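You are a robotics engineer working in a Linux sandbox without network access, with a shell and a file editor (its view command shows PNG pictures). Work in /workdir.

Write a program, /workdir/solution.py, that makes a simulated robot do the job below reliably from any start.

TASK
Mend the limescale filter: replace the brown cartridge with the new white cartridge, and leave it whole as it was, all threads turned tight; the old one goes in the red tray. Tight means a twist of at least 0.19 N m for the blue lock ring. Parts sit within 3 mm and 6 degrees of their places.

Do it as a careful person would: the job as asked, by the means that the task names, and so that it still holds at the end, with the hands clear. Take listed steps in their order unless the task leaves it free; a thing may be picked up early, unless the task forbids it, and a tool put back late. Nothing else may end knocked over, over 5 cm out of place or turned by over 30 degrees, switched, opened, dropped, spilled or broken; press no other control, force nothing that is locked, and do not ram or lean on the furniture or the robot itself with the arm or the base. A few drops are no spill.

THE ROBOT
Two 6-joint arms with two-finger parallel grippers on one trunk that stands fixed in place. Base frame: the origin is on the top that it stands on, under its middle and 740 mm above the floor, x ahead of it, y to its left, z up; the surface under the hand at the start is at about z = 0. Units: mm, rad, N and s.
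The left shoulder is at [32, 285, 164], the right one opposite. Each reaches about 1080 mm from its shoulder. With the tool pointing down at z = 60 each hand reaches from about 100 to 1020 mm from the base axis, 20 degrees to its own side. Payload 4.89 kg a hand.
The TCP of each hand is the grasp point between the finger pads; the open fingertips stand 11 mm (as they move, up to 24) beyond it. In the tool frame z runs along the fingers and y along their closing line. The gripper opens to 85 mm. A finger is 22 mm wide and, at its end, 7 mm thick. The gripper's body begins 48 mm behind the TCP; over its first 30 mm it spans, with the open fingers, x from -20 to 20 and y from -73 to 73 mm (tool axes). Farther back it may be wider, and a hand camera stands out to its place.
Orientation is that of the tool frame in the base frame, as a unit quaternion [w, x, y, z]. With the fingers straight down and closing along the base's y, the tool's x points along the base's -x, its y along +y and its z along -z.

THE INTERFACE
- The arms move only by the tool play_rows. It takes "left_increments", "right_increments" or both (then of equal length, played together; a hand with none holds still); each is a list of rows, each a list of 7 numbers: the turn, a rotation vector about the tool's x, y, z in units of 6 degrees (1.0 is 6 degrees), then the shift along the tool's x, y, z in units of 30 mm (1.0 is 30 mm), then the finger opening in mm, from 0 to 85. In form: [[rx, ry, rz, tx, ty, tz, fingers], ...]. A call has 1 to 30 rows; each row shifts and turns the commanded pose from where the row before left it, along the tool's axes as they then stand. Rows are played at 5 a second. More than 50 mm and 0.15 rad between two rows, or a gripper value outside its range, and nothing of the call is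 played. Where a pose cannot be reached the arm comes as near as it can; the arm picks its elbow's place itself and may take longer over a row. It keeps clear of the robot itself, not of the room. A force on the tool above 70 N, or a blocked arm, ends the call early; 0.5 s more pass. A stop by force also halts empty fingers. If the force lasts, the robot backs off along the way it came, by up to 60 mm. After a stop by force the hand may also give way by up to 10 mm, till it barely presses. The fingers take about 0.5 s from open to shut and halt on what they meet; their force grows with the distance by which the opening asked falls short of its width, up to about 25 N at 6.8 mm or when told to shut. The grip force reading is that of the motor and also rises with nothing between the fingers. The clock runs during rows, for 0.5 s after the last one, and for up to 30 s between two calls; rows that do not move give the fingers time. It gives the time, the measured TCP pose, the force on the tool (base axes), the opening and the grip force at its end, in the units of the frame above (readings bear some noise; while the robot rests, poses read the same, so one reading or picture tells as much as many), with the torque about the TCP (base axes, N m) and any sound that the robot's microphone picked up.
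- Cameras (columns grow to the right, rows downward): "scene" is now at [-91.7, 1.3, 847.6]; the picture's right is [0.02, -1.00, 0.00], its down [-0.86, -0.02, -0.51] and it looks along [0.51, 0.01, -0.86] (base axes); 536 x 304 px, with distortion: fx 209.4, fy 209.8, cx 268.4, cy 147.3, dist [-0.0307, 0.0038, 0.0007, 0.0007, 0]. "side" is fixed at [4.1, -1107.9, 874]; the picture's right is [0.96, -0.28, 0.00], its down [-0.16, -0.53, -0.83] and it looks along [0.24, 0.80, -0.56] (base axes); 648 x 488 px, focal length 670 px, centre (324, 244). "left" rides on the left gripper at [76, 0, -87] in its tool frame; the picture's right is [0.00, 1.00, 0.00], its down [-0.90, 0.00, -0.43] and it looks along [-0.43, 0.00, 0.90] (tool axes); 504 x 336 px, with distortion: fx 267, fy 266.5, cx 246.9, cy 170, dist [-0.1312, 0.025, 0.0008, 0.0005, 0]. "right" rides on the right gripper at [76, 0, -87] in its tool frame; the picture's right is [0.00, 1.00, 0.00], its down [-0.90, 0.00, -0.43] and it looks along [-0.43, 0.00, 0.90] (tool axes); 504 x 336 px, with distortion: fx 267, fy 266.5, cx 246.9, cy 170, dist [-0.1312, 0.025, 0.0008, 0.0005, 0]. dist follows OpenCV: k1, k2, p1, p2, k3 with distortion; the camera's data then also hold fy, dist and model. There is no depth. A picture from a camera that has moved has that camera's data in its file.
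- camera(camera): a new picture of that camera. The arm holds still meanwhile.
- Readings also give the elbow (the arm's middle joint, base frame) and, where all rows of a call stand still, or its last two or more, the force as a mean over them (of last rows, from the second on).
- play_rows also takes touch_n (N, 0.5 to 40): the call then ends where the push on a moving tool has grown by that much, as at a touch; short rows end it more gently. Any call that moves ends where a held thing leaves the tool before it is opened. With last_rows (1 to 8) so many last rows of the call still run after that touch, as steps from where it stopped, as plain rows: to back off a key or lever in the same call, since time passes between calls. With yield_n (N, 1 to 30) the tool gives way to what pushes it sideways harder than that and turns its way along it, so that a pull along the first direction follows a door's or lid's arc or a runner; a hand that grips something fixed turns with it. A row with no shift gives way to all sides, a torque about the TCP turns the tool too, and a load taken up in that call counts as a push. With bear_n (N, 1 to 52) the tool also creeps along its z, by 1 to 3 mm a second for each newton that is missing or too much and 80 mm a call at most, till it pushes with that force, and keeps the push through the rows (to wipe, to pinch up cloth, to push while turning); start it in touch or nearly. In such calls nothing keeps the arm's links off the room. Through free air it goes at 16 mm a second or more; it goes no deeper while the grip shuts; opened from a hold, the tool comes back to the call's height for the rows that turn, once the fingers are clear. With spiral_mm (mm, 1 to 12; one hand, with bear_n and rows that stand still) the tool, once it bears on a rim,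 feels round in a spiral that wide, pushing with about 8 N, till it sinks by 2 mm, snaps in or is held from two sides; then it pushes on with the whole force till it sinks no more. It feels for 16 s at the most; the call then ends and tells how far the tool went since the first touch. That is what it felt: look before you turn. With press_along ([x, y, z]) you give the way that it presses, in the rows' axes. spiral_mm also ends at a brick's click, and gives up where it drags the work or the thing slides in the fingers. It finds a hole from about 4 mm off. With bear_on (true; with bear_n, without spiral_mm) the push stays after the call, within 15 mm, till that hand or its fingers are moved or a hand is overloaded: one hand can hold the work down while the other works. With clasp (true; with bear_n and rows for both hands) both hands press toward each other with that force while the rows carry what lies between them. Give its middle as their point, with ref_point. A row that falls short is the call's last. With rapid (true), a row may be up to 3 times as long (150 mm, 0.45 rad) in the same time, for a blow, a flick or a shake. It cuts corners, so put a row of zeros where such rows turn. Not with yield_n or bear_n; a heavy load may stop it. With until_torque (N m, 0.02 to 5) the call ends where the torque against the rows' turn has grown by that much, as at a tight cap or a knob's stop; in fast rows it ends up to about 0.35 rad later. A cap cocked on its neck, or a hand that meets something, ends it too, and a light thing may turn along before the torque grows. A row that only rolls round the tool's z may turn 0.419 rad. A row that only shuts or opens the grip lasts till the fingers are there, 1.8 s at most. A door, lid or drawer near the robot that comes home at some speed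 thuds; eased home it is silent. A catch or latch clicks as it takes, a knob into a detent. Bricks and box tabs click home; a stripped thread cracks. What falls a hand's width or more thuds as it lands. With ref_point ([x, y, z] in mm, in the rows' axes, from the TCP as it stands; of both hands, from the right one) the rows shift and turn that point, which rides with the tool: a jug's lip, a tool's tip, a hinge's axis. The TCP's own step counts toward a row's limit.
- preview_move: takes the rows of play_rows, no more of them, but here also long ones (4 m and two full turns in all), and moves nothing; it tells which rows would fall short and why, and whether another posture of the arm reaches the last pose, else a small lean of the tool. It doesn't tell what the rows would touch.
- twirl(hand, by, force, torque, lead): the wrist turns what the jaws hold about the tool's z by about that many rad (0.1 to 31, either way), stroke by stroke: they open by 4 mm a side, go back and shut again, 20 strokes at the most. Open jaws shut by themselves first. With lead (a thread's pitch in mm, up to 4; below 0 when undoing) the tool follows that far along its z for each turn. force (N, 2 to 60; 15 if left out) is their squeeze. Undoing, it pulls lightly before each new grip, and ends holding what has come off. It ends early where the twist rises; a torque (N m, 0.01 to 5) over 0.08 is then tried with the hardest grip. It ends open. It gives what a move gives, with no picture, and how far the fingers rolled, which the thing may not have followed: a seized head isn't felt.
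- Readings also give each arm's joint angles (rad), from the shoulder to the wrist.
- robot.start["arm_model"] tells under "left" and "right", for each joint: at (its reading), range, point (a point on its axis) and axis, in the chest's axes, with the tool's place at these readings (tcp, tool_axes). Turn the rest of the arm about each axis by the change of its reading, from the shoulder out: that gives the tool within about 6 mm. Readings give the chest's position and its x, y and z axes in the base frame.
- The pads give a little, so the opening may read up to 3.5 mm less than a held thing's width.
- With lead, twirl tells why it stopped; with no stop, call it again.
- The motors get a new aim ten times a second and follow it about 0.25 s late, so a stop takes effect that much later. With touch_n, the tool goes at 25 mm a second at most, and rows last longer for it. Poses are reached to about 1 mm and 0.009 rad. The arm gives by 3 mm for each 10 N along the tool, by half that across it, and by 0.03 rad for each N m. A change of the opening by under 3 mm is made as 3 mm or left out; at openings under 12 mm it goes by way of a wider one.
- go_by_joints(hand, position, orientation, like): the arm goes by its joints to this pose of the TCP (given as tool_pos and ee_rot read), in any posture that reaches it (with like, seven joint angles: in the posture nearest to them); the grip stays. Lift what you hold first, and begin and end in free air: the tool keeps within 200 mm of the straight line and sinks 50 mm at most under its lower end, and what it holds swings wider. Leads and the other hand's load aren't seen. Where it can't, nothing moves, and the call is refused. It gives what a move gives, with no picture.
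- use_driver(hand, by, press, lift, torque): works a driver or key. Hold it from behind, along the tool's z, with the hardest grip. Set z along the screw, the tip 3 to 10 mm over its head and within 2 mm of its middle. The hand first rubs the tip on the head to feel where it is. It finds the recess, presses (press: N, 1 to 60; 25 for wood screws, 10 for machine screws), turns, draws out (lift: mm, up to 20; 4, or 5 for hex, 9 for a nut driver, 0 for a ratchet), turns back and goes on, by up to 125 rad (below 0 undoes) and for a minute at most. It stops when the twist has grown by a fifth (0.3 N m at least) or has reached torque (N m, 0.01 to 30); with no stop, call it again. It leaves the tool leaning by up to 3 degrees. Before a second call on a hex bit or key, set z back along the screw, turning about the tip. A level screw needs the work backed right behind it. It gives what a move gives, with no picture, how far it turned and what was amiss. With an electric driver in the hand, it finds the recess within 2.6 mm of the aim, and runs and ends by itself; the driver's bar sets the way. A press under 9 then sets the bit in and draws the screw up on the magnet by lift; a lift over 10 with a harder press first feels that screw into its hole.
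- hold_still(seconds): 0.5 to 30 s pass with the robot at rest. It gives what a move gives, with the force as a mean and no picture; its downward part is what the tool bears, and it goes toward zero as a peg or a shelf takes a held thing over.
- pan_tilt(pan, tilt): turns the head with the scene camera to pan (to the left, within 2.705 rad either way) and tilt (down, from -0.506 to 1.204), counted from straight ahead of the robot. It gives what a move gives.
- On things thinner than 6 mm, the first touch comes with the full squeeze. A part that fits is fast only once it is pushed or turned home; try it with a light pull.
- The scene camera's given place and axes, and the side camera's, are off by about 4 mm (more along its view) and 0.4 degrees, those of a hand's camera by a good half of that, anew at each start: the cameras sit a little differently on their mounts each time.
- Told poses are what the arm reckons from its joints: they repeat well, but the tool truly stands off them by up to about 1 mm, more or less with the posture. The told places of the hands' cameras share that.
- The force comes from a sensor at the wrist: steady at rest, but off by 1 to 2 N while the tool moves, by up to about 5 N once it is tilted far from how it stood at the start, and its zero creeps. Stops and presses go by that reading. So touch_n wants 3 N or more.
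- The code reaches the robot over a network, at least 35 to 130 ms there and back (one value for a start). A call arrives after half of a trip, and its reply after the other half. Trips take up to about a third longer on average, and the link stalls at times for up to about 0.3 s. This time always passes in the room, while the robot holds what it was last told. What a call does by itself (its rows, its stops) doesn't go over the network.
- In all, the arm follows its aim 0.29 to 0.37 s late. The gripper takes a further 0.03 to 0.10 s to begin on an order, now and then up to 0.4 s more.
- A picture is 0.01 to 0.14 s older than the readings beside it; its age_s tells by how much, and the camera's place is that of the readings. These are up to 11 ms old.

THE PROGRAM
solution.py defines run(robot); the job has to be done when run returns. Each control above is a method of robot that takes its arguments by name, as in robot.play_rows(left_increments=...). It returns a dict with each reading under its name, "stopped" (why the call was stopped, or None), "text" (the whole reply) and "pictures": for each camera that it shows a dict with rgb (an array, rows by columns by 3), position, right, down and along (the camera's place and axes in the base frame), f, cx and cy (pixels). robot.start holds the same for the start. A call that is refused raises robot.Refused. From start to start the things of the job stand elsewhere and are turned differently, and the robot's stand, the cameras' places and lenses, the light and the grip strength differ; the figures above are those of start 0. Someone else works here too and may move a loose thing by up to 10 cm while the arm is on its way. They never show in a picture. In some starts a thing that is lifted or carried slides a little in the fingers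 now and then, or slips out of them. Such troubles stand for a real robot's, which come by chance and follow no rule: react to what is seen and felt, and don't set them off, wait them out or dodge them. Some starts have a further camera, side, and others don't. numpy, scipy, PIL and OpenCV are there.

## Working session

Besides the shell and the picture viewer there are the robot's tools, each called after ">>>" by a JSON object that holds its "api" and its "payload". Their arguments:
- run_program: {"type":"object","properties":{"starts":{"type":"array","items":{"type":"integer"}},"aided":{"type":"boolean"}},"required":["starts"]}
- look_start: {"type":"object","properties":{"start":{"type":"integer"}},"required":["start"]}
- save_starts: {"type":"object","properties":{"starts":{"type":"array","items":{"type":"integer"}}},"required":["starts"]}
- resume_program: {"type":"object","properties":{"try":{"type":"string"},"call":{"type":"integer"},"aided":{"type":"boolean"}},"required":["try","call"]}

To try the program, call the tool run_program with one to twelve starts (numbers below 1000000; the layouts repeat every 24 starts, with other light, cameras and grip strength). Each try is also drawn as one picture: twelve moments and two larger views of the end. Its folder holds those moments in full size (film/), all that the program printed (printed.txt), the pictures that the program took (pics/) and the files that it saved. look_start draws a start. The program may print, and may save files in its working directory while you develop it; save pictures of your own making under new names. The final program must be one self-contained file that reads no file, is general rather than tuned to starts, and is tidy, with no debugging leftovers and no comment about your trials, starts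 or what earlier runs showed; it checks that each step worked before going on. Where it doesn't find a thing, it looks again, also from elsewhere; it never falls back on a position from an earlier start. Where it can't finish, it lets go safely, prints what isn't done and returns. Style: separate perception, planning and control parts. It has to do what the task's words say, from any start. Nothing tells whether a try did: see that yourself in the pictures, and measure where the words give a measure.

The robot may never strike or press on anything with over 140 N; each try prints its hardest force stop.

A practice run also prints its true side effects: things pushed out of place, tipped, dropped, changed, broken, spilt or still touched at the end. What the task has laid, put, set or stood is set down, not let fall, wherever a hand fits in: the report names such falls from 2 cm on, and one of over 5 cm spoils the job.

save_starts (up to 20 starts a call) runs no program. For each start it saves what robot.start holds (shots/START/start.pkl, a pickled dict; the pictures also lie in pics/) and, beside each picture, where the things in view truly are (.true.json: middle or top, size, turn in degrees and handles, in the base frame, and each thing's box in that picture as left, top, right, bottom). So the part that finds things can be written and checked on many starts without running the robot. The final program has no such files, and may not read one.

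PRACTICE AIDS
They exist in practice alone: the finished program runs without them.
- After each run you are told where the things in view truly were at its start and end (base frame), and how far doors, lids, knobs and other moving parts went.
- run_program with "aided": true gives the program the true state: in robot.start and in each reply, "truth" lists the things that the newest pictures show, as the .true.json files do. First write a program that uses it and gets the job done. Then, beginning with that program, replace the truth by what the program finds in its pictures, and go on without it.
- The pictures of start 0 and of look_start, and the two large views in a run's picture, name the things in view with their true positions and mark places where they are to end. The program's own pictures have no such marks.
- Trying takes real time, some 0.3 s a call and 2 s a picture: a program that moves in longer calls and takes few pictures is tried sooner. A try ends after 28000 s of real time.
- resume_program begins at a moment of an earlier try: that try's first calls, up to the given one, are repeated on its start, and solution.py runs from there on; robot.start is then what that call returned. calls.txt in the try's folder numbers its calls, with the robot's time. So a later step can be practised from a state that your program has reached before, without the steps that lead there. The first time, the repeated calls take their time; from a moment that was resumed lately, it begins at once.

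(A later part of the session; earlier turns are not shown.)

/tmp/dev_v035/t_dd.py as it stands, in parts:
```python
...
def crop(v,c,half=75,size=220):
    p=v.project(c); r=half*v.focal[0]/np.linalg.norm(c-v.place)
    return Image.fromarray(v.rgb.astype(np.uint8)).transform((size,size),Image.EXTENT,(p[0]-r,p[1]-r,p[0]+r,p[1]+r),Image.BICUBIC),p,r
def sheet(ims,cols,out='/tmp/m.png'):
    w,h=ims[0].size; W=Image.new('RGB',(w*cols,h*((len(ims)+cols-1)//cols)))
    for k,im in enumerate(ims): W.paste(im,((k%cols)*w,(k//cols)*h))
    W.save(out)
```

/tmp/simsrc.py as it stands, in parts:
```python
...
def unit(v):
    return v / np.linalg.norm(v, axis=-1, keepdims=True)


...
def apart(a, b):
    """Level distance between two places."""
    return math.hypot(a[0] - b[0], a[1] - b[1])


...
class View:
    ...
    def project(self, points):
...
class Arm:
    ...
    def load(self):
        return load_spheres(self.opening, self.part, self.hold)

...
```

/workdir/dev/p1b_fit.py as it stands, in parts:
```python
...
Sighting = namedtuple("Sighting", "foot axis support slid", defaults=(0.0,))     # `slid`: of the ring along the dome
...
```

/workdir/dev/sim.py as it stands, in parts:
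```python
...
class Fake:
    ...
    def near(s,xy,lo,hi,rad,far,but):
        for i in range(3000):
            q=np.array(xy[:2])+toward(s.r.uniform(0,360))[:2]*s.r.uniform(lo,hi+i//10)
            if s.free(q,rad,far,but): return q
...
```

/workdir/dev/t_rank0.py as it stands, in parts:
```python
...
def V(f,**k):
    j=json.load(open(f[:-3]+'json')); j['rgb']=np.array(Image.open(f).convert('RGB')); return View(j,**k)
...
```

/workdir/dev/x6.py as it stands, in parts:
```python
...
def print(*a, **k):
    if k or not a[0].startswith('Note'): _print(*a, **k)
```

```bash
cd /workdir/dev && cat p5a_ring.py p5c_job.py; cat x6.py; cat dbg.py; cat build.sh
```

```text
class RingHand:
    """A slanted hand at the lock ring. It turns the ring by circling the filter's axis."""

    WIDTH, OPENING = 58.0, 72.0

    def __init__(self, cell, ring_z, undoing):
        self.cell, self.z = cell, ring_z
        self.sense = 1.0 if undoing else -1.0
        self.turned = self.press = self.idle = 0.0
        self.grips = 0
        self.come()

    def come(self):
        """Finds the head and brings the better placed hand to the ring."""
        cell = self.cell
        for _ in range(5):
            cell.find_head()
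            windows = {side: cell.planner.ring_window(side, cell.plate.xy, self.z) for side in SIDES}
            spans = {side: w[1] - w[0] + 10 * (cell.arm is cell.arms[side]) for side, w in windows.items() if w}
            if not spans:
                break
            cell.use(max(spans, key=spans.get))
            cell.calibrate()
            self.arm, self.xy = cell.arm, cell.plate.xy
            if self._come_near(*windows[self.arm.side]):
                return
        raise Trouble("no hand gets at the lock ring")

    def _come_near(self, low, high):
        arm = self.arm
        arm.set_fingers(OPEN)
        while high - low >= 30.0:
            self.first, self.last = (low, high) if self.sense > 0 else (high, low)
            if self.cell.go(self._pose(self.first, back=55.0), [self._pose(self.first)] + self._arc(self.first, self.last, 0.0)):
                log('ring window', arm.side, low, high)  #D
                seen = self._sight()
                if seen is None or apart(seen.foot, self.xy) > 3.0:
                    return False
                arm.set_fingers(self.OPENING)
                if arm.feel(self._pose(self.first), 4.0):
                    return True
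                self.leave()
                return False
            low, high = low + 10.0, high - 10.0
        return False

    def _sight(self):
        view = self.cell.look()
        seen = find_standing_dome(view, self.xy, z=SEAT_Z + self.z - RING_Z)
        plate = find_plate(view, self.xy)  #D
        log('   ring seen', seen and (seen.foot[:2] - tr('ring')[:2], 'sup %.2f' % seen.support), 'axis err', self.xy - tr('head')[:2], 'plate', plate and (plate.xy - tr('head')[:2], len(plate.holes), '%.1f' % wrap(2 * (plate.yaw - self.cell.plate.yaw))))  #D
        return seen

    def _pose(self, yaw, rise=0.0, back=0.0):
        return drawn_back(ring_pose(self.xy, self.z + 3.0 + rise, yaw), back)

    def _arc(self, start, end, rise, lead=0.0, step=7.5):
        yaws = np.linspace(start, end, max(1, math.ceil(abs(end - start) / step)) + 1)[1:]
        return [self._pose(yaw, rise + lead * (yaw - start) / 360.0) for yaw in yaws]

    def stroke_left(self):
        return abs(self.last - self.arm.pose.yaw)

    def take(self, press, stroke=360.0):
        """Grips the ring where a stroke this long, or the longest one, begins, and presses down by that many mm."""
        self.grips += 1
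        if self.grips > 90:
            raise Trouble("the lock ring does not follow the hand")
        for _ in range(3):
            arm = self.arm
            self.let_go()
            has_room = self.stroke_left() >= min(stroke, abs(self.last - self.first) - 0.1)
            went = has_room or arm.follow(self._arc(arm.pose.yaw, self.first, 0.0))
            self.idle = arm.twist(self.xy, 2)
            if went and arm.grip(self.WIDTH):
                self.press = press
                arm.move(self._pose(arm.pose.yaw, -press))
                return
            self.leave()
            self.come()
        raise Trouble("the fingers do not close on the lock ring")

    def turn(self, angle=360.0, step=7.5, **options):
        """Turns the held ring on by this angle, to the stroke's end at most. False if the turn was stopped."""
        start = self.arm.pose.yaw
        end = start + self.sense * min(angle, self.stroke_left())
        went_on = self.arm.follow(self._arc(start, end, -self.press, PITCH, step), **options)
        angle = self.arm.pose.yaw - start
        self.turned += self.sense * angle
        self.z = float(np.clip(self.z + PITCH * angle / 360.0, RING_Z, RING_Z + PITCH * TURNS))
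        return went_on

    def turn_to(self, goal, press):
        """Turns the ring, stroke by stroke, till about this angle has been turned in all."""
        while self.turned < goal - 20.0:
            self.take(press)
            self.turn(goal - self.turned)
            log('   turned %.0f tw %.2f' % (self.turned, self.resistance()), self.arm.force, 'yaws', [TRUTH[NAMES[k]]['yaw'] for k in ('head', 'ring') if NAMES[k] in TRUTH])  #D

    def ease_on(self, press, wanted):
        """One stroke in small steps, ended once the twist seems over the wanted one. Gives the twist reached."""
        self.take(press, stroke=40.0)
        readings = [0.0]
        while len(readings) <= 14 and self.stroke_left() > 1.0 and np.mean(readings[-2:]) < 1.2 * wanted:
            self.turn(4.0 if readings[-1] < 0.5 * wanted else 2.0, step=2.0)
            readings.append(self.resistance())
        twist = self.release_twist()
        log('   turned %.0f' % self.turned, np.round(readings, 2).tolist(), 'twist %.2f' % twist)  #D
        return twist

    def resistance(self):
        """A rough reading of the twist with which the ring resists."""
        return -self.sense * (self.arm.twist(self.xy) - self.idle)

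    def release_twist(self):
        """Lets go, and gives the twist that this took off the tool: the sensor's own offset drops out of it."""
        held = self.arm.twist(self.xy, 3)
        self.let_go()
        return -self.sense * (held - self.arm.twist(self.xy, 3))

    def lifts_freely(self):
        """Pulls lightly on the ring and lets go. True if the thread did not hold it."""
        if self.arm.opening > self.WIDTH:
            self.take(press=0.0, stroke=0.0)
        arm = self.arm
        arm.move(self._pose(arm.pose.yaw, 2.5))
        arm.wait()
        pulling = arm.force[2]
        self.let_go()
        arm.wait()
        log('   pull %.1f' % (arm.force[2] - pulling))  #D
        return arm.force[2] - pulling < 3.5

    def let_go(self):
        if self.arm.opening < self.WIDTH:
            self.arm.move(self._pose(self.arm.pose.yaw))
            self.arm.set_fingers(self.OPENING)

    def leave(self):
        self.let_go()
        self.arm.move(self._pose(self.arm.pose.yaw, back=55.0), shift=20.0)


# ======================================================================================
# The job
# ======================================================================================

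TIGHT = 0.33            # the twist that the ring has to show, well over the 0.19 asked for
FULL_RUN = 360.0 * TURNS


class Job:
    """The steps of the repair. Each checks its result and tries again where it can."""

    def __init__(self, robot):
        self.cell = Cell(robot)
        self.parts = Handler(self.cell)

    def steps(self):
        return [("find the parts", self.take_stock),
                ("undo the lock ring", self.undo_ring),
                ("set the dome aside", self.set_dome_aside),
                ("put the brown cartridge in the red tray", self.discard_old),
                ("fit the white cartridge", lambda: self.fit(NEW)),
                ("put the dome back", lambda: self.fit(DOME)),
                ("tighten the lock ring", self.close_up),
                ("clear the hands", self.cell.rest)]

    def persist(self, attempt, failure):
        """Repeats an attempt till it reports success.

        A part that slips out is found again. After other trouble, the table is mapped anew, once.
        """
        mapped_anew = False
        for _ in range(8):
            try:
                if attempt():
                    return
            except Slipped as slip:
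                log('SLIPPED', slip.part.name, self.cell.arm.place)  #D
                print(f"Note: {slip}; fetching it.")
                self.parts.recover(slip.part)
            except Trouble:
                if mapped_anew or self.cell.holding():
                    raise
                self.cell.survey()
                mapped_anew = True
        raise Trouble(failure)

    def take_stock(self):
        self.cell.wake()
        self.cell.survey()
        self.cell.find_head()
        self.parts.find_part(NEW)
        self.parts.find_tray()

    def break_loose(self):
        """Turns the ring off its seat. A head that turns along is turned back, and then held down harder."""
        cell = self.cell
        for press in (6.0, 9.0, 12.0):
            hand = RingHand(cell, RING_Z, undoing=True)
            yaw = cell.plate.yaw
            hand.take(press)
            log('F', hand.arm.force, 'w', hand.arm.width)  #D
            hand.turn(8.0, step=2.0)
            log('   break %.2f' % hand.resistance(), hand.arm.force)  #D
            hand.turn(22.0)
            twist = hand.release_twist()
            log('   loose? twist= %.2f' % twist)  #D
            if twist < 0.18:
                return hand
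            hand.leave()
            cell.find_head()
            log('   head turned %.1f' % (cell.plate.yaw - yaw))  #D
            if cell.plate.yaw - yaw < 10.0:
                return RingHand(cell, RING_Z, undoing=True)
            hand = RingHand(cell, RING_Z, undoing=False)
            hand.take(press=0.0)
            hand.turn(cell.plate.yaw - yaw, step=3.0)
            hand.leave()
        raise Trouble("the head turns along with the lock ring")

    def undo_ring(self, height=0.0):
        """Unscrews the ring from this height over its seat. A ring that has come free must not be pressed: it binds."""
        hand = RingHand(self.cell, RING_Z + height, undoing=True) if height else self.break_loose()
        run = FULL_RUN * (1.0 - height / (PITCH * TURNS))
        hand.turn_to(run - 50.0, press=3.0)
        for more in np.arange(60.0 if run else 0.0, FULL_RUN, 120.0):
            hand.turn_to(run + more, press=0.0)
            if hand.lifts_freely():
                return hand.leave()
        raise Trouble("the lock ring does not come off")

    def set_dome_aside(self):
        parts = self.parts

        def attempt():
            if DOME in parts.on_head:
                if not parts.take(DOME, parts.head_errand(DOME)):
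                    self.undo_ring(height=PITCH * TURNS)
                    return False
                parts.put_on_table(self.cell.plate.xy)
            return True

        self.persist(attempt, "the dome does not come off")

    def discard_old(self):
        parts = self.parts

        def attempt():
            if OLD not in parts.on_head and OLD not in parts.fallen and parts.is_in_tray(OLD):
                return True
            if parts.take(OLD, parts.tray_errand(OLD)):
                parts.put_in_tray()
            return False

        try:
            self.persist(attempt, "the brown cartridge does not get into the tray")
        except Trouble:
            if OLD not in parts.fallen or not parts.is_in_tray(OLD):    # one that fell into the tray may stay there
                raise

    def fit(self, part):
        parts = self.parts

        def attempt():
            if part is DOME and NEW not in parts.on_head:
                self.fit(NEW)
            if part in parts.on_head:
                expected = PITCH * TURNS * (part is DOME)       # the dome's ring rests on the top of its thread
                height = parts.height_on_head(part, expected)
                if height is None:
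                    parts.find_fallen(part, self.cell.plate.xy)
                elif height < expected + 3.0:
                    return True
            if parts.take(part, parts.head_errand(part)):
                parts.put_on_head()
            return False

        self.persist(attempt, f"the {part.name} does not sit on the head")

    def tighten_ring(self):
        """Runs the ring down its thread, then turns it on in small steps till it is tight. Gives the twist reached."""
        hand = RingHand(self.cell, RING_Z + PITCH * TURNS, undoing=False)
        twist, press = 0.0, 5.0
        while twist < TIGHT:
            if hand.turned > 2 * FULL_RUN:
                raise Trouble("the lock ring does not take")
            if twist < 0.5 * TIGHT and hand.turned < FULL_RUN - 60.0:
                hand.take(press=3.0)
                ran_freely = hand.turn(FULL_RUN - 50.0 - hand.turned, until_torque=0.35)
                twist = 0.0 if ran_freely else hand.release_twist()
                log('   turned %.0f tw %.2f' % (hand.turned, twist), hand.arm.force, ran_freely)  #D
            else:
                press = min(press + 1.5 * (twist > 0.5 * TIGHT), 11.0)      # holds the head ever faster
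                twist = hand.ease_on(press, TIGHT)
        hand.leave()
        return twist

    def close_up(self):
        """Tightens the ring. One that gets tight above its place is undone, and the dome is seated anew."""
        for _ in range(3):
            twist = self.tighten_ring()
            height = self.parts.height_on_head(DOME, 0.0)
            if height is not None and height <= 3.5:
                print(f"The lock ring is home, tightened with {twist:.2f} N m.")
                return
            if height is not None:
                self.undo_ring(min(height, PITCH * TURNS))
                self.set_dome_aside()
            self.fit(DOME)
        raise Trouble("the lock ring does not go home")

    def give_up(self):
        """Stands down what a hand holds, at worst right where it is, and takes the hands away."""
        cell = self.cell
        for step in (lambda: cell.holding() and self.parts.put_on_table(MIDDLE),
                     lambda: cell.holding() and self.parts.put_down_here(), cell.rest):
            try:
                step()
            except (Trouble, cell.robot.Refused) as trouble:
                print(f"While clearing up: {trouble}.")


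def run(robot):
    robot = Spy(robot)  #D
    job = Job(robot)
    steps = job.steps()
    for index, (name, step) in enumerate(steps):
        try:
            log('==', name)  #D
            step()
        except (Trouble, robot.Refused) as trouble:
            log('TROUBLE', trouble)  #D
            job.give_up()
            print(f"Stopped: {trouble}. Not done: {', '.join(name for name, _ in steps[index:])}.")
            return
    print("Done.")

import random as _r
RNG = _r.Random(); INJ = dict(armed=False)
_follow = Arm.follow
def follow(self, poses, **options):
    if self.part is not None and INJ['armed'] and not options and len(poses) >= 3 and (RNG.random() < 0.65 or INJ['armed'] > 1):
        INJ['armed'] = False
        poses = poses[:30]; k = RNG.randrange(len(poses) // 3, len(poses))
        stretch = poses[:k + 3]; stretch += [stretch[-1]] * (k + 5 - len(stretch))
        rows, aims = self._rows(stretch[:30])
        for row in rows[k:k + 3]: row[6] = self.part.width + 7
        log('INJECT ', self.part.name, 'row', k, 'of', len(poses), poses[k].p)
        self._read(self.robot.play_rows(**{self.side + '_increments': rows}))
        self.pose, self._aim = stretch[:30][-1], aims[-1]
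        self.wait(); self._check_hold()
        return False
    if self.part is not None and INJ['armed'] and len(poses) >= 3: INJ['armed'] += 1
    return _follow(self, poses, **options)
Arm.follow = follow
LEFT = {DOME: 4, NEW: 0, OLD: 0}
def arming(f):
    def g(self):
        if LEFT[self.cell.arm.part] > 0:
            LEFT[self.cell.arm.part] -= 1; INJ['armed'] = 1
        try: return f(self)
        finally: INJ['armed'] = False
    return g
Handler.put_on_head = arming(Handler.put_on_head); Handler.put_in_tray = arming(Handler.put_in_tray)
_rec = Handler.recover
def recover(self, part):
    try: return _rec(self, part)
    finally:
        d, r = TRUTH[NAMES['dome']], TRUTH[NAMES['ring']]
        if part is DOME: log('OUTCOME dome', d['centre'], 'tilt', d.get('tilt'), 'ring', r['centre'], 'tilt', r.get('tilt'), 'sep %.1f' % np.linalg.norm(np.subtract(d['centre'], r['centre'])))
        else: log('OUTCOME', part.name, TRUTH[part.name]['centre'], TRUTH[part.name].get('tilt'))
Handler.recover = recover
Job.close_up = lambda self: None
_print = print
def print(*a, **k):
    if k or not a[0].startswith('Note'): _print(*a, **k)

import pickle, time
np.set_printoptions(precision=1, suppress=True, linewidth=200)
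TRUTH = {}; CLOCK = [0, 0.0]; LOG = open('log.txt', 'w')
NAMES = dict(head='limescale filter head', new='white cartridge', old='brown cartridge', dome='clear filter dome', ring='blue lock ring', tray='red tray', stand='cartridge stand')
def log(*a): print('%3d %4.0f' % tuple(CLOCK), *a, file=LOG, flush=True)
def save(name, x): pickle.dump(name == 'survey' and x[1:] or x, open(name + '.pkl', 'wb'))
def note_truth(r):
    for t in r.get('truth', []) or []:
        old = TRUTH.get(t['name']); TRUTH[t['name']] = t
        if old and 'centre' in t and (np.abs(np.subtract(old['centre'], t['centre'])).max() > 1.5 or abs(old.get('tilt', 0) - t.get('tilt', 0)) > 1.5):
            log('      truth', t['name'], t['centre'], 'yaw', t['yaw'], 'tilt', t.get('tilt'))
def tr(k):
    t = TRUTH.get(NAMES.get(k, k)); return np.array(t['centre'], float) if t else np.full(3, np.nan)
class Spy:
    def __init__(self, robot):
        self._r = robot; self.start = robot.start; self.Refused = robot.Refused; note_truth(robot.start)
    def __getattr__(self, name):
        def call(**k):
            r = getattr(self._r, name)(**k); CLOCK[0] += 1; CLOCK[1] = r.get('time', CLOCK[1]); note_truth(r)
            for l in r.get('text', '').split('\n'):
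                if any(w in l.lower() for w in ('sound', 'heard', 'thud', 'click', 'crack')): log('      text', l)
            return r
        return call
#!/bin/bash
# build.sh [final | extra files...]
cd /workdir/dev
P="p0_base.py p1a_cam.py p1b_fit.py p1c_plate.py p1d_find.py p2_plan.py p3_ctrl.py p4_cell.py p5a_ring.py p5b_parts.py p5c_job.py"
if [ "$1" = final ]; then cat $P | grep -v '#D$' > ../solution.py
else cat $P dbg.py "$@" > ../solution.py; fi
python3 -m py_compile ../solution.py && wc -l ../solution.py
```

```bash
cd /workdir/dev && cat t_b0.py; ls -la /tmp/B037.pkl; cat bowl.py | head -80; cat t_dd.py | head -60; cat lib0.py | head -20; cat ed.py
```

```text
# groups of calibrated examine views with truth -> /tmp/B.pkl
exec(open('/workdir/dev/t_dd.py').read())
out=[]
for d in sorted(glob.glob('/workdir/runs/%s_start*'%sys.argv[1])):
    if not os.path.exists(d+'/log.txt'): continue
    L=open(d+'/log.txt').read().split('\n')
    mounts={l.split()[3]:np.array(eval(l[l.index('['):l.index(']')+1])) for l in L if 'calibrated' in l}
    pics=list(drops(os.path.basename(d))); last=None
    for l in L:
        if 'ring views' in l:
            c=int(l.split()[0]); n=int(l.split()[4]); g=[p for p in pics if p[1]<=c][-n:]
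            if n<2: continue
            T=g[-1][3]
            if last is not None and np.abs(last-T['dome'][0]).max()<4: continue
            vs=[(p[2],mounts['left' if 'left' in p[2] else 'right']) for p in g]
            k=sum(V(f,mount=m).shows(T['dome'][0]+np.array([[25,25,0],[-25,25,0],[25,-25,0],[-25,-25,0]])).all() for f,m in vs)
            if k<2: continue
            last=T['dome'][0]; out.append((d.split('/')[-1].replace('_start',''),c,vs,T,k))
pickle.dump(out,open('/tmp/B%s.pkl'%sys.argv[1],'wb'))
free=[o for o in out if o[3]['ring'][2]>150 or np.linalg.norm(o[3]['ring'][0]-o[3]['dome'][0])>45]
print(len(out),len(free)); print([(o[0][3:],o[1],o[4],int(o[3]['dome'][2])) for o in free])
-rw-r--r-- 1 agent agent 21660 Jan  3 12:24 /tmp/B037.pkl
def grain(view, blur):
    grey = np.log(view.rgb.mean(2) + 20)
    xx, xy, yy = (ndimage.gaussian_filter(grey - ndimage.gaussian_filter(grey, 4.0), SIG, order) for order in ((0, 2), (1, 1), (2, 0)))
    bend = (xx - yy + 2j * xy) * np.sign(xx + yy)
    solid = (view.tint("blue") > 0.5) | (cv2.morphologyEx(grey, cv2.MORPH_GRADIENT, np.ones((3, 3))) > 0.45)
    lined = bend / (np.abs(bend) + NOISE * np.median(np.abs(bend)))
    lined = ndimage.gaussian_filter(lined * (view.clear & ~ndimage.binary_dilation(solid, iterations=3)), blur)
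    return np.dstack([lined.real, lined.imag])
SIG=1.1
NOISE=2.5
def bowl_lines(view, middles, axes):
    sight = view.place - middles
    side = unit(np.cross(axes, sight))
    front = np.cross(side, axes)
    graze = np.arccos(np.minimum(18.0 / np.sum(sight * front, 1), 0.9))[:, None]
    steps = np.linspace(0.0, 1.0, 10)
    lines = [(18.0, -33.0 + 68.0 * steps, s * graze) for s in (-1, 1)]
    lines += [(21.0, -42.0 + 5.0 * steps, s * graze) for s in (-1, 1)]
    lines += [(r, level, (steps - 0.5) * 2.4 + half + 0 * graze) for r, level in ((20.5, -43.0), (16.0, 41.5)) for half in (0.0, np.pi)]
    return np.stack([middles[:, None] + (level + 0 * steps)[:, None] * axes[:, None]
                     + r * (np.cos(turn)[..., None] * front[:, None] + np.sin(turn)[..., None] * side[:, None])
                     for r, level, turn in lines], 1)
def line_scores(view, image, middles, axes):
    pixels = view.project(bowl_lines(view, middles, axes))
    along = np.gradient(pixels[..., 0] + 1j * pixels[..., 1], axis=2) ** 2
    seen = view.sample(image, pixels.reshape(len(middles), -1, 2)).reshape(pixels.shape)
    return -np.mean((seen[..., 0] * along.real + seen[..., 1] * along.imag) / (np.abs(along) + 1e-9), 2)
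def bowl_scores(views, images, middles, axes):
    total = []
    for view, image in zip(views, images):
        s = line_scores(view, image, middles, axes).reshape(-1, 4, 2)
        total.append(0.3 * s[:, 0].min(1) + 0.2 * s[:, 0].mean(1) + 0.15 * s[:, 1].mean(1) + 0.15 * s[:, 2].mean(1) + 0.2 * s[:, 3].max(1))
    return np.mean(total, 0)
def fit_bowl(views, middles, axes):
    random = np.random.default_rng(0)
    poses = np.hstack([middles, 40.0 * axes])
    for blur, keep, spread in ((2.5, 300, 4.0), (2.0, 150, 3.0), (1.5, 80, 2.0), (1.2, 40, 1.5), (1.0, 20, 1.0), (1.0, 10, 0.6), (1.0, 1, 0.0)):
        images = [grain(view, blur) for view in views]
        scores = np.concatenate([bowl_scores(views, images, part[:, :3], unit(part[:, 3:])) for part in np.array_split(poses, len(poses) // 5000 + 1)])
        best = poses[np.argsort(-scores)[:keep]]
        poses = np.repeat(best, 3000 // keep, 0)
        poses[:, :3] += poses[:, 3:] * random.normal(0.0, spread / 20.0, (len(poses), 1))
        poses[::4, 3:] *= -1
        poses = np.vstack([best, poses + random.normal(0.0, spread, poses.shape) * random.random((len(poses), 1))])
    axis = unit(best[0, 3:])
    return Sighting(best[0, :3] - 43.0 * axis, axis, scores.max())
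def loose_guesses(near, reach=55.0, count=30000):
    random = np.random.default_rng(1)
    axes = unit(random.normal(size=(count, 3)))
    low = 43.0 * np.abs(axes[:, 2]) + 17.0 * np.hypot(axes[:, 0], axes[:, 1])
    return np.column_stack([near[:2] + random.uniform(-reach, reach, (count, 2)), low + random.uniform(0, 20, count)*np.hypot(axes[:, 0], axes[:, 1])]), axes
# data set of fallen domes: (run dir, call, picture file, truth of dome and ring at that call)
exec(open('/workdir/dev/t_rank0.py').read())
import re
def drops(pattern='036_start*'):
    for d in sorted(glob.glob('/workdir/runs/'+pattern)):
        if not os.path.exists(d+'/log.txt'): continue
        calls=[int(l.split()[0]) for l in open(d+'/calls.txt') if 'camera' in l and l.split()[0].isdigit()]
        fs=sorted((f for f in glob.glob(d+'/pics/*.png') if '/000_' not in f),key=lambda f:int(os.path.basename(f).split('_')[0]))
        assert len(fs)==len(calls),(d,len(fs),len(calls))
        ev=[]
        for l in open(d+'/log.txt'):
            m=re.match(r'\s*(\d+)\s+\d+\s+truth (clear filter dome|blue lock ring) (\[.*\]) yaw (\S+) tilt (\S+)',l)
            if m: ev.append((int(m[1]),m[2].split()[-1],np.array(eval(m[3])),float(m[4]),float(m[5])))
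            if 'gripped dome' in l: ev.append((int(l.split()[0]),'held',True))
            if 'SLIPPED' in l or 'set down dome' in l: ev.append((int(l.split()[0])+3,'held',False))
        for c,f in zip(calls,fs):
            T={'held':(False,)}
            for e in ev:
                if e[0]<=c: T[e[1]]=e[2:]
            if 'dome' in T and 'ring' in T and 'scene' not in f: yield d,c,f,T
def crop(v,c,half=75,size=220):
    p=v.project(c); r=half*v.focal[0]/np.linalg.norm(c-v.place)
    return Image.fromarray(v.rgb.astype(np.uint8)).transform((size,size),Image.EXTENT,(p[0]-r,p[1]-r,p[0]+r,p[1]+r),Image.BICUBIC),p,r
def sheet(ims,cols,out='/tmp/m.png'):
    w,h=ims[0].size; W=Image.new('RGB',(w*cols,h*((len(ims)+cols-1)//cols)))
    for k,im in enumerate(ims): W.paste(im,((k%cols)*w,(k//cols)*h))
    W.save(out)
import math, json, pickle
import numpy as np, cv2
from scipy.spatial.transform import Rotation as Rot
np.set_printoptions(precision=2, suppress=True, linewidth=160)
DOWN = np.array([[-1., 0, 0], [0, 1, 0], [0, 0, -1]])
def Rz(a): return Rot.from_rotvec([0, 0, a]).as_matrix()
def Ry(a): return Rot.from_rotvec([0, a, 0]).as_matrix()
def down(yaw=0., tilt=0.): return Rz(math.radians(yaw)) @ DOWN @ Ry(math.radians(tilt))
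def q2R(q): return Rot.from_quat([q[1], q[2], q[3], q[0]]).as_matrix()
def R2q(R):
    q = Rot.from_matrix(R).as_quat(); return [float(q[3]), float(q[0]), float(q[1]), float(q[2])]
TRUTH = {}
class Arm:
    def __init__(s, robot, side):
        s.robot, s.side = robot, side
        s.take(robot.start); s.sync(); s.fing = 85. if s.opening > 80 else s.opening
    def sync(s): s.cp, s.cR = s.p.copy(), s.R.copy()
    def hold(s, t=.5): return s.take(s.robot.hold_still(seconds=t))
    def take(s, r):
        s.r = r
def sub(f,*pairs):
    f='/workdir/dev/'+f; s=open(f).read()
    for a,b in zip(pairs[::2],pairs[1::2]):
        assert s.count(a)==1,(f,a,s.count(a))
        s=s.replace(a,b)
    open(f,'w').write(s)
def between(f,a,b,new):
    f='/workdir/dev/'+f; s=open(f).read(); i=s.index(a); j=s.index(b,i) if b else len(s)
    open(f,'w').write(s[:i]+new+s[j:])
```

```bash
cd /workdir/dev && cat t_rank0.py; cat > t_b1.py <<'E'
exec(open('/workdir/dev/t_dd.py').read())
B=pickle.load(open('/tmp/B037.pkl','rb'))
free=[o for o in B if o[3]['ring'][2]>150 or np.linalg.norm(o[3]['ring'][0]-o[3]['dome'][0])>45]
ims=[]
for o in free:
    T=o[3]
    print(o[0],o[1],o[4],'dome',T['dome'],'ring',T['ring'],'sep %.0f'%apart(T['ring'][0],T['dome'][0]))
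for o in free[int(sys.argv[1]):int(sys.argv[2])]:
    for k in range(4):
        f,m=o[2][min(k,len(o[2])-1)]
        ims.append(crop(V(f,mount=m),o[3]['dome'][0],70,200)[0])
sheet(ims,8)
E
python3 t_b1.py 0 12
```

```text
import sys,json,pickle,glob,os
from PIL import Image
P="p0_base p1a_cam p1b_fit p1c_plate p1d_find p2_plan".split()
exec('\n'.join(l for f in P for l in open('/workdir/dev/%s.py'%f).read().split('\n') if not l.endswith('#D') or 'fit_dome.' in l)); np.set_printoptions(precision=0,suppress=True,linewidth=200)
def V(f,**k):
    j=json.load(open(f[:-3]+'json')); j['rgb']=np.array(Image.open(f).convert('RGB')); return View(j,**k)
def truth(k):
    T={}
    for f in glob.glob('/workdir/shots/%d/pics/*.true.json'%k):
        j=json.load(open(f))
        for t in (j if isinstance(j,list) else j.get('things',[])): T[t['name']]=t
    return T
def cases():
    for d in sorted(glob.glob('/workdir/runs/03[014-9]_start*')+glob.glob('/workdir/runs/029_start*')):
        n=int(d.split('start')[1]); fs=[f for f in sorted(glob.glob(d+'/pics/*.png')) if '/000_' not in f][:19]
        ov=[V(fs[0],open_fingers=False)]+[V(f) for i,f in enumerate(fs[1:]) if i%3<2]
        if not os.path.exists(d+'/tops.npy'):
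            pl=Planner(pickle.load(open('/workdir/shots/%d/start.pkl'%(n%24),'rb')))
            pts=np.vstack([stereo_points(V(fs[i]),[V(fs[i+1]),V(fs[i+2])]) for i in range(1,19,3)]); np.save(d+'/tops.npy',height_map(pts[~pl.own_body(pts)]))
        yield n,ov,np.load(d+'/tops.npy'),truth(n%24)
037121 623 4 dome (array([341., 140.,  45.]), 169.0, 153.0) ring (array([335., 125.,   9.]), 143.0, 180.0) sep 16
037121 856 4 dome (array([475.,  45.,  36.]), -141.0, 106.0) ring (array([495.,  43.,   9.]), 162.0, 180.0) sep 20
037121 906 3 dome (array([307.,  58.,  41.]), -19.0, 58.0) ring (array([391., 188.,  29.]), 119.0, 90.0) sep 155
037122 652 2 dome (array([308., 161.,  43.]), 60.0, 180.0) ring (array([247., 110.,  12.]), 32.0, 174.0) sep 80
037122 697 2 dome (array([363., 137.,  20.]), 77.0, 92.0) ring (array([247., 110.,  12.]), 32.0, 174.0) sep 119
037123 433 4 dome (array([157., 187.,  34.]), -40.0, 71.0) ring (array([165., 150.,   9.]), 27.0, 180.0) sep 38
037123 473 3 dome (array([151., 182.,  33.]), -36.0, 73.0) ring (array([164., 141.,   9.]), 33.0, 180.0) sep 43
037127 380 4 dome (array([318.,  70.,  45.]), 3.0, 153.0) ring (array([327.,  82.,   9.]), -62.0, 180.0) sep 15
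037127 428 3 dome (array([219., -92.,  21.]), -37.0, 93.0) ring (array([329., -36.,  29.]), -45.0, 90.0) sep 123
037128 511 3 dome (array([149., 147.,  21.]), -176.0, 93.0) ring (array([264., 133.,  17.]), 8.0, 180.0) sep 116
037130 452 4 dome (array([328., 103.,  43.]), -3.0, 180.0) ring (array([328., 103.,   9.]), -66.0, 180.0) sep 0
037130 705 4 dome (array([300., 125.,  36.]), 19.0, 114.0) ring (array([300., 104.,   9.]), -21.0, 180.0) sep 21
037130 747 4 dome (array([296.,  93.,  35.]), -6.0, 99.0) ring (array([293.,  76.,   9.]), -26.0, 180.0) sep 17
037132 541 4 dome (array([299., 161.,  37.]), -121.0, 119.0) ring (array([291., 182.,   9.]), -161.0, 180.0) sep 22
037132 592 2 dome (array([345., -51.,  21.]), 32.0, 93.0) ring (array([342.,   7.,  29.]), 135.0, 90.0) sep 58
037143 555 4 dome (array([122., 128.,  35.]), -14.0, 105.0) ring (array([122., 148.,   9.]), -99.0, 180.0) sep 20
037143 600 4 dome (array([122., 156.,  36.]), 5.0, 95.0) ring (array([116., 172.,   9.]), -104.0, 180.0) sep 17
037143 653 4 dome (array([117., 171.,  37.]), 16.0, 90.0) ring (array([116., 180.,   9.]), -105.0, 180.0) sep 9
037143 706 2 dome (array([406., 125.,  21.]), -26.0, 93.0) ring (array([331., -24.,  29.]), 165.0, 90.0) sep 167
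```

View /tmp/m.png

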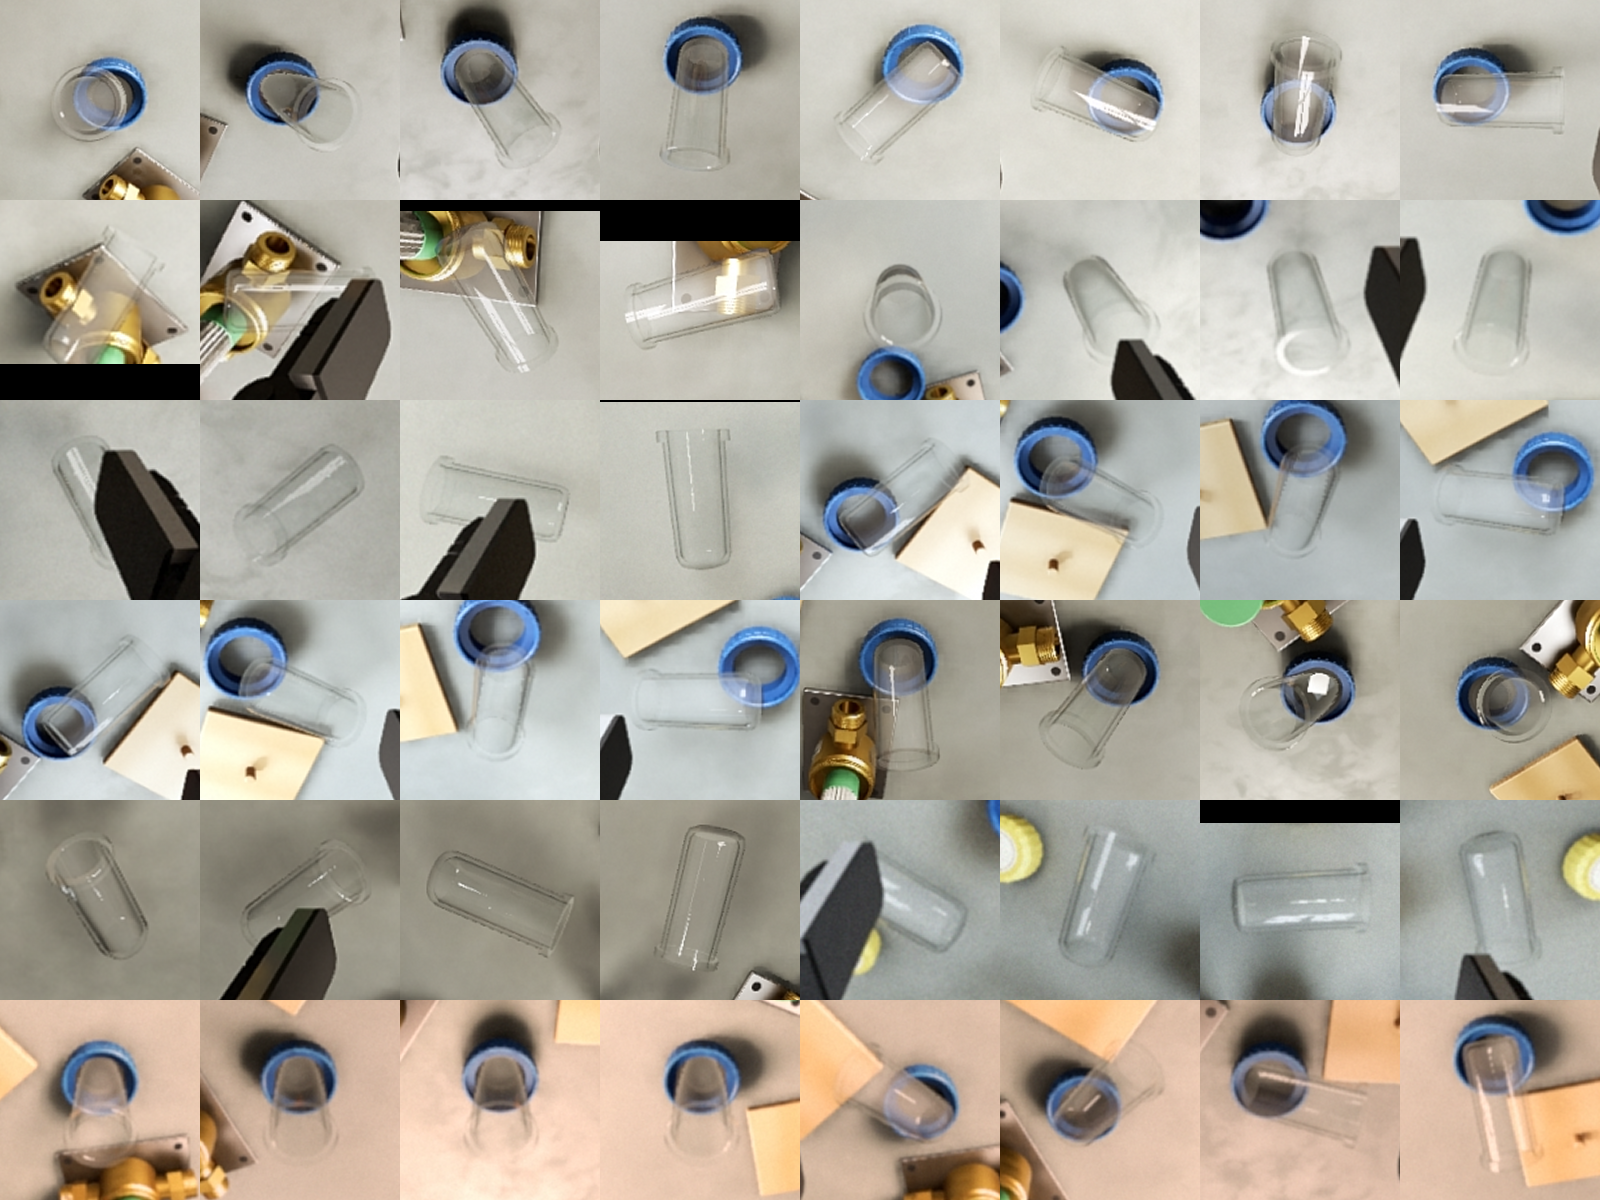

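```bash
cd /workdir/dev && cat > bowl.py <<'E'
SIG=1.3; NOISE=3.0; LEN=15; DARK=0.5
def line_maps(view):
    """For 16 directions, how plainly a thin, faint line runs through each pixel."""
    grey = np.log(view.rgb.mean(2) + 20)
    xx, xy, yy = (ndimage.gaussian_filter(grey - ndimage.gaussian_filter(grey, 5.0), SIG, order) for order in ((0, 2), (1, 1), (2, 0)))
    bold = cv2.morphologyEx(grey, cv2.MORPH_GRADIENT, np.ones((7, 7))) > 0.6
    maps = []
    for way in map(toward, np.arange(16) * 11.25):
        bend = way[1] ** 2 * xx - 2 * way[0] * way[1] * xy + way[0] ** 2 * yy
        bend = np.clip(bend / (NOISE * np.median(np.abs(xx + yy))), -1, 1) * (view.clear & ~bold)
        y, x = np.mgrid[-LEN//2+1:LEN//2+1, -LEN//2+1:LEN//2+1]
        stroke = np.maximum(1 - np.abs(y * way[0] - x * way[1]), 0) * (np.hypot(x, y) < LEN/2)
        m = cv2.filter2D(bend, -1, stroke / stroke.sum())
        maps.append(np.maximum(m, -DARK*m))
    return np.array(maps, np.float32)
def bowl_lines(view, middles, axes):
    sight = view.place - middles
    side = unit(np.cross(axes, sight))
    front = np.cross(side, axes)
    graze = np.arccos(np.minimum(17.8 / np.sum(sight * front, 1), 0.9))[:, None]
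    steps = np.linspace(0.0, 1.0, 6)
    lines = [(17.8, -30.0 + 60.0 * steps, s * graze) for s in (-1, 1)]
    lines += [(r, level, (steps - 0.5) * 2.0 + half + 0 * graze) for r, level in ((20.0, -42.0), (15.0, 41.0)) for half in (0.0, np.pi)]
    return np.stack([middles[:, None] + (level + 0 * steps)[:, None] * axes[:, None]
                     + r * (np.cos(turn)[..., None] * front[:, None] + np.sin(turn)[..., None] * side[:, None])
                     for r, level, turn in lines], 1)
def line_scores(view, maps, middles, axes):
    pixels = view.project(bowl_lines(view, middles, axes))
    along = np.gradient(pixels[..., 0] + 1j * pixels[..., 1], axis=2)
    x, y = np.clip(pixels.round().astype(int), 0, (view.width - 1, view.height - 1)).transpose(3, 0, 1, 2)
    return np.mean(maps[np.round(np.angle(along) * 16 / np.pi).astype(int) % 16, y, x], 2)
def bowl_scores(views, maps, middles, axes):
    total = []
    for view, m in zip(views, maps):
        s = line_scores(view, m, middles, axes).reshape(-1, 3, 2)
        total.append(0.4 * s[:, 0].min(1) + 0.25 * s[:, 0].mean(1) + 0.15 * s[:, 1].mean(1) + 0.2 * s[:, 2].max(1))
    return np.mean(total, 0)
def fit_bowl(views, middles, axes):
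    random = np.random.default_rng(0)
    poses = np.hstack([middles, 40.0 * axes])
    sharp = [line_maps(view) for view in views]
    for m in sharp: m[:, [0,-1]] = 0; m[:, :, [0,-1]] = 0
    for size, keep, spread in ((9, 1500, 4.0), (5, 600, 3.0), (3, 200, 2.0), (3, 80, 1.5), (1, 30, 1.0), (1, 10, 0.6), (1, 1, 0.0)):
        maps = [ndimage.maximum_filter(m, (1 + 2 * (size > 5), size, size), mode="wrap") for m in sharp]
        scores = np.concatenate([bowl_scores(views, maps, part[:, :3], unit(part[:, 3:])) for part in np.array_split(poses, len(poses) // 5000 + 1)])
        best = poses[np.argsort(-scores)[:keep]]
        poses = np.repeat(best, max(10, 3000 // keep), 0)
        poses[:, :3] += poses[:, 3:] * random.normal(0.0, spread / 20.0, (len(poses), 1))
        poses[::4, 3:] *= -1
        poses = np.vstack([best, poses + random.normal(0.0, spread, poses.shape) * random.random((len(poses), 1))])
    axis = unit(best[0, 3:])
    return Sighting(best[0, :3] - 43.0 * axis, axis, scores.max())
def loose_guesses(near, reach=55.0, count=40000):
    random = np.random.default_rng(1)
    axes = unit(random.normal(size=(count, 3)))
    low = 43.0 * np.abs(axes[:, 2]) + 14.0 * np.hypot(axes[:, 0], axes[:, 1])
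    return np.column_stack([near[:2] + random.uniform(-reach, reach, (count, 2)), low + random.uniform(0, 24, count)*(1-axes[:, 2]**2)]), axes
E
cat > t_b2.py <<'E'
exec(open('/workdir/dev/t_dd.py').read()); exec(open('/workdir/dev/bowl.py').read())
from PIL import ImageDraw
import time, multiprocessing as mp
for a in sys.argv[1:]: exec(a)
B=pickle.load(open('/tmp/B037.pkl','rb'))
free=[o for o in B if o[3]['ring'][2]>150 or np.linalg.norm(o[3]['ring'][0]-o[3]['dome'][0])>45]
def one(o):
    T=o[3]; vs=[V(f,mount=m) for f,m in o[2]]; t=time.process_time()
    s=fit_bowl(vs,*loose_guesses(T['dome'][0]+[15,-20,0]))
    mid=s.foot+43*s.axis; ims=[]
    for v in vs[::3]+vs[:1]*(len(vs)<4):
        im,p,r=crop(v,T['dome'][0],70,200); d=ImageDraw.Draw(im)
        for k,l in enumerate(v.project(bowl_lines(v,mid[None],s.axis[None]))[0]):
            for q in (l-p+r)*100/r: d.ellipse([q[0]-1,q[1]-1,q[0]+1,q[1]+1],fill=['red','yellow','green'][k//2])
        ims.append(im)
    return '%s %d err %s tilt %.0f/%.0f score %.2f t %.0f'%(o[0],o[1],mid-T['dome'][0],np.degrees(np.arccos(s.axis[2])),T['dome'][2],s.support,time.process_time()-t),ims
R=mp.Pool(4).map(one,free)
for r in R: print(r[0])
sheet([i for r in R for i in r[1]],8)
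E
nproc; OMP_NUM_THREADS=1 timeout 550 python3 t_b2.py
```

```text
2
037121 623 err [-2. -8.  4.] tilt 37/153 score 0.43 t 4
037121 856 err [ 1.  2. -2.] tilt 104/106 score 0.47 t 4
037121 906 err [ -2. -12. -10.] tilt 123/58 score 0.38 t 4
037122 652 err [ 0. -1.  7.] tilt 177/180 score 0.52 t 4
037122 697 err [-0.  4. -4.] tilt 94/92 score 0.40 t 4
037123 433 err [  8. -33. -17.] tilt 144/71 score 0.43 t 4
037123 473 err [-0.  3. -1.] tilt 107/73 score 0.45 t 4
037127 380 err [22.  1. -7.] tilt 148/153 score 0.43 t 4
037127 428 err [-1. -2. -5.] tilt 88/93 score 0.49 t 4
037128 511 err [ -0.  -1. -11.] tilt 89/93 score 0.54 t 4
037130 452 err [-4. -0. 13.] tilt 178/180 score 0.44 t 4
037130 705 err [-3.  4.  4.] tilt 73/114 score 0.48 t 4
037130 747 err [ 1. -2.  1.] tilt 93/99 score 0.46 t 4
037132 541 err [-2.  1. -4.] tilt 127/119 score 0.51 t 4
037132 592 err [-2.  5. -5.] tilt 95/93 score 0.54 t 4
037143 555 err [ 3. -6.  1.] tilt 68/105 score 0.46 t 4
037143 600 err [  1.   2. -13.] tilt 86/95 score 0.38 t 3
037143 653 err [-1.  1. -6.] tilt 85/90 score 0.39 t 3
037143 706 err [ 2. -2.  1.] tilt 85/93 score 0.42 t 3
```

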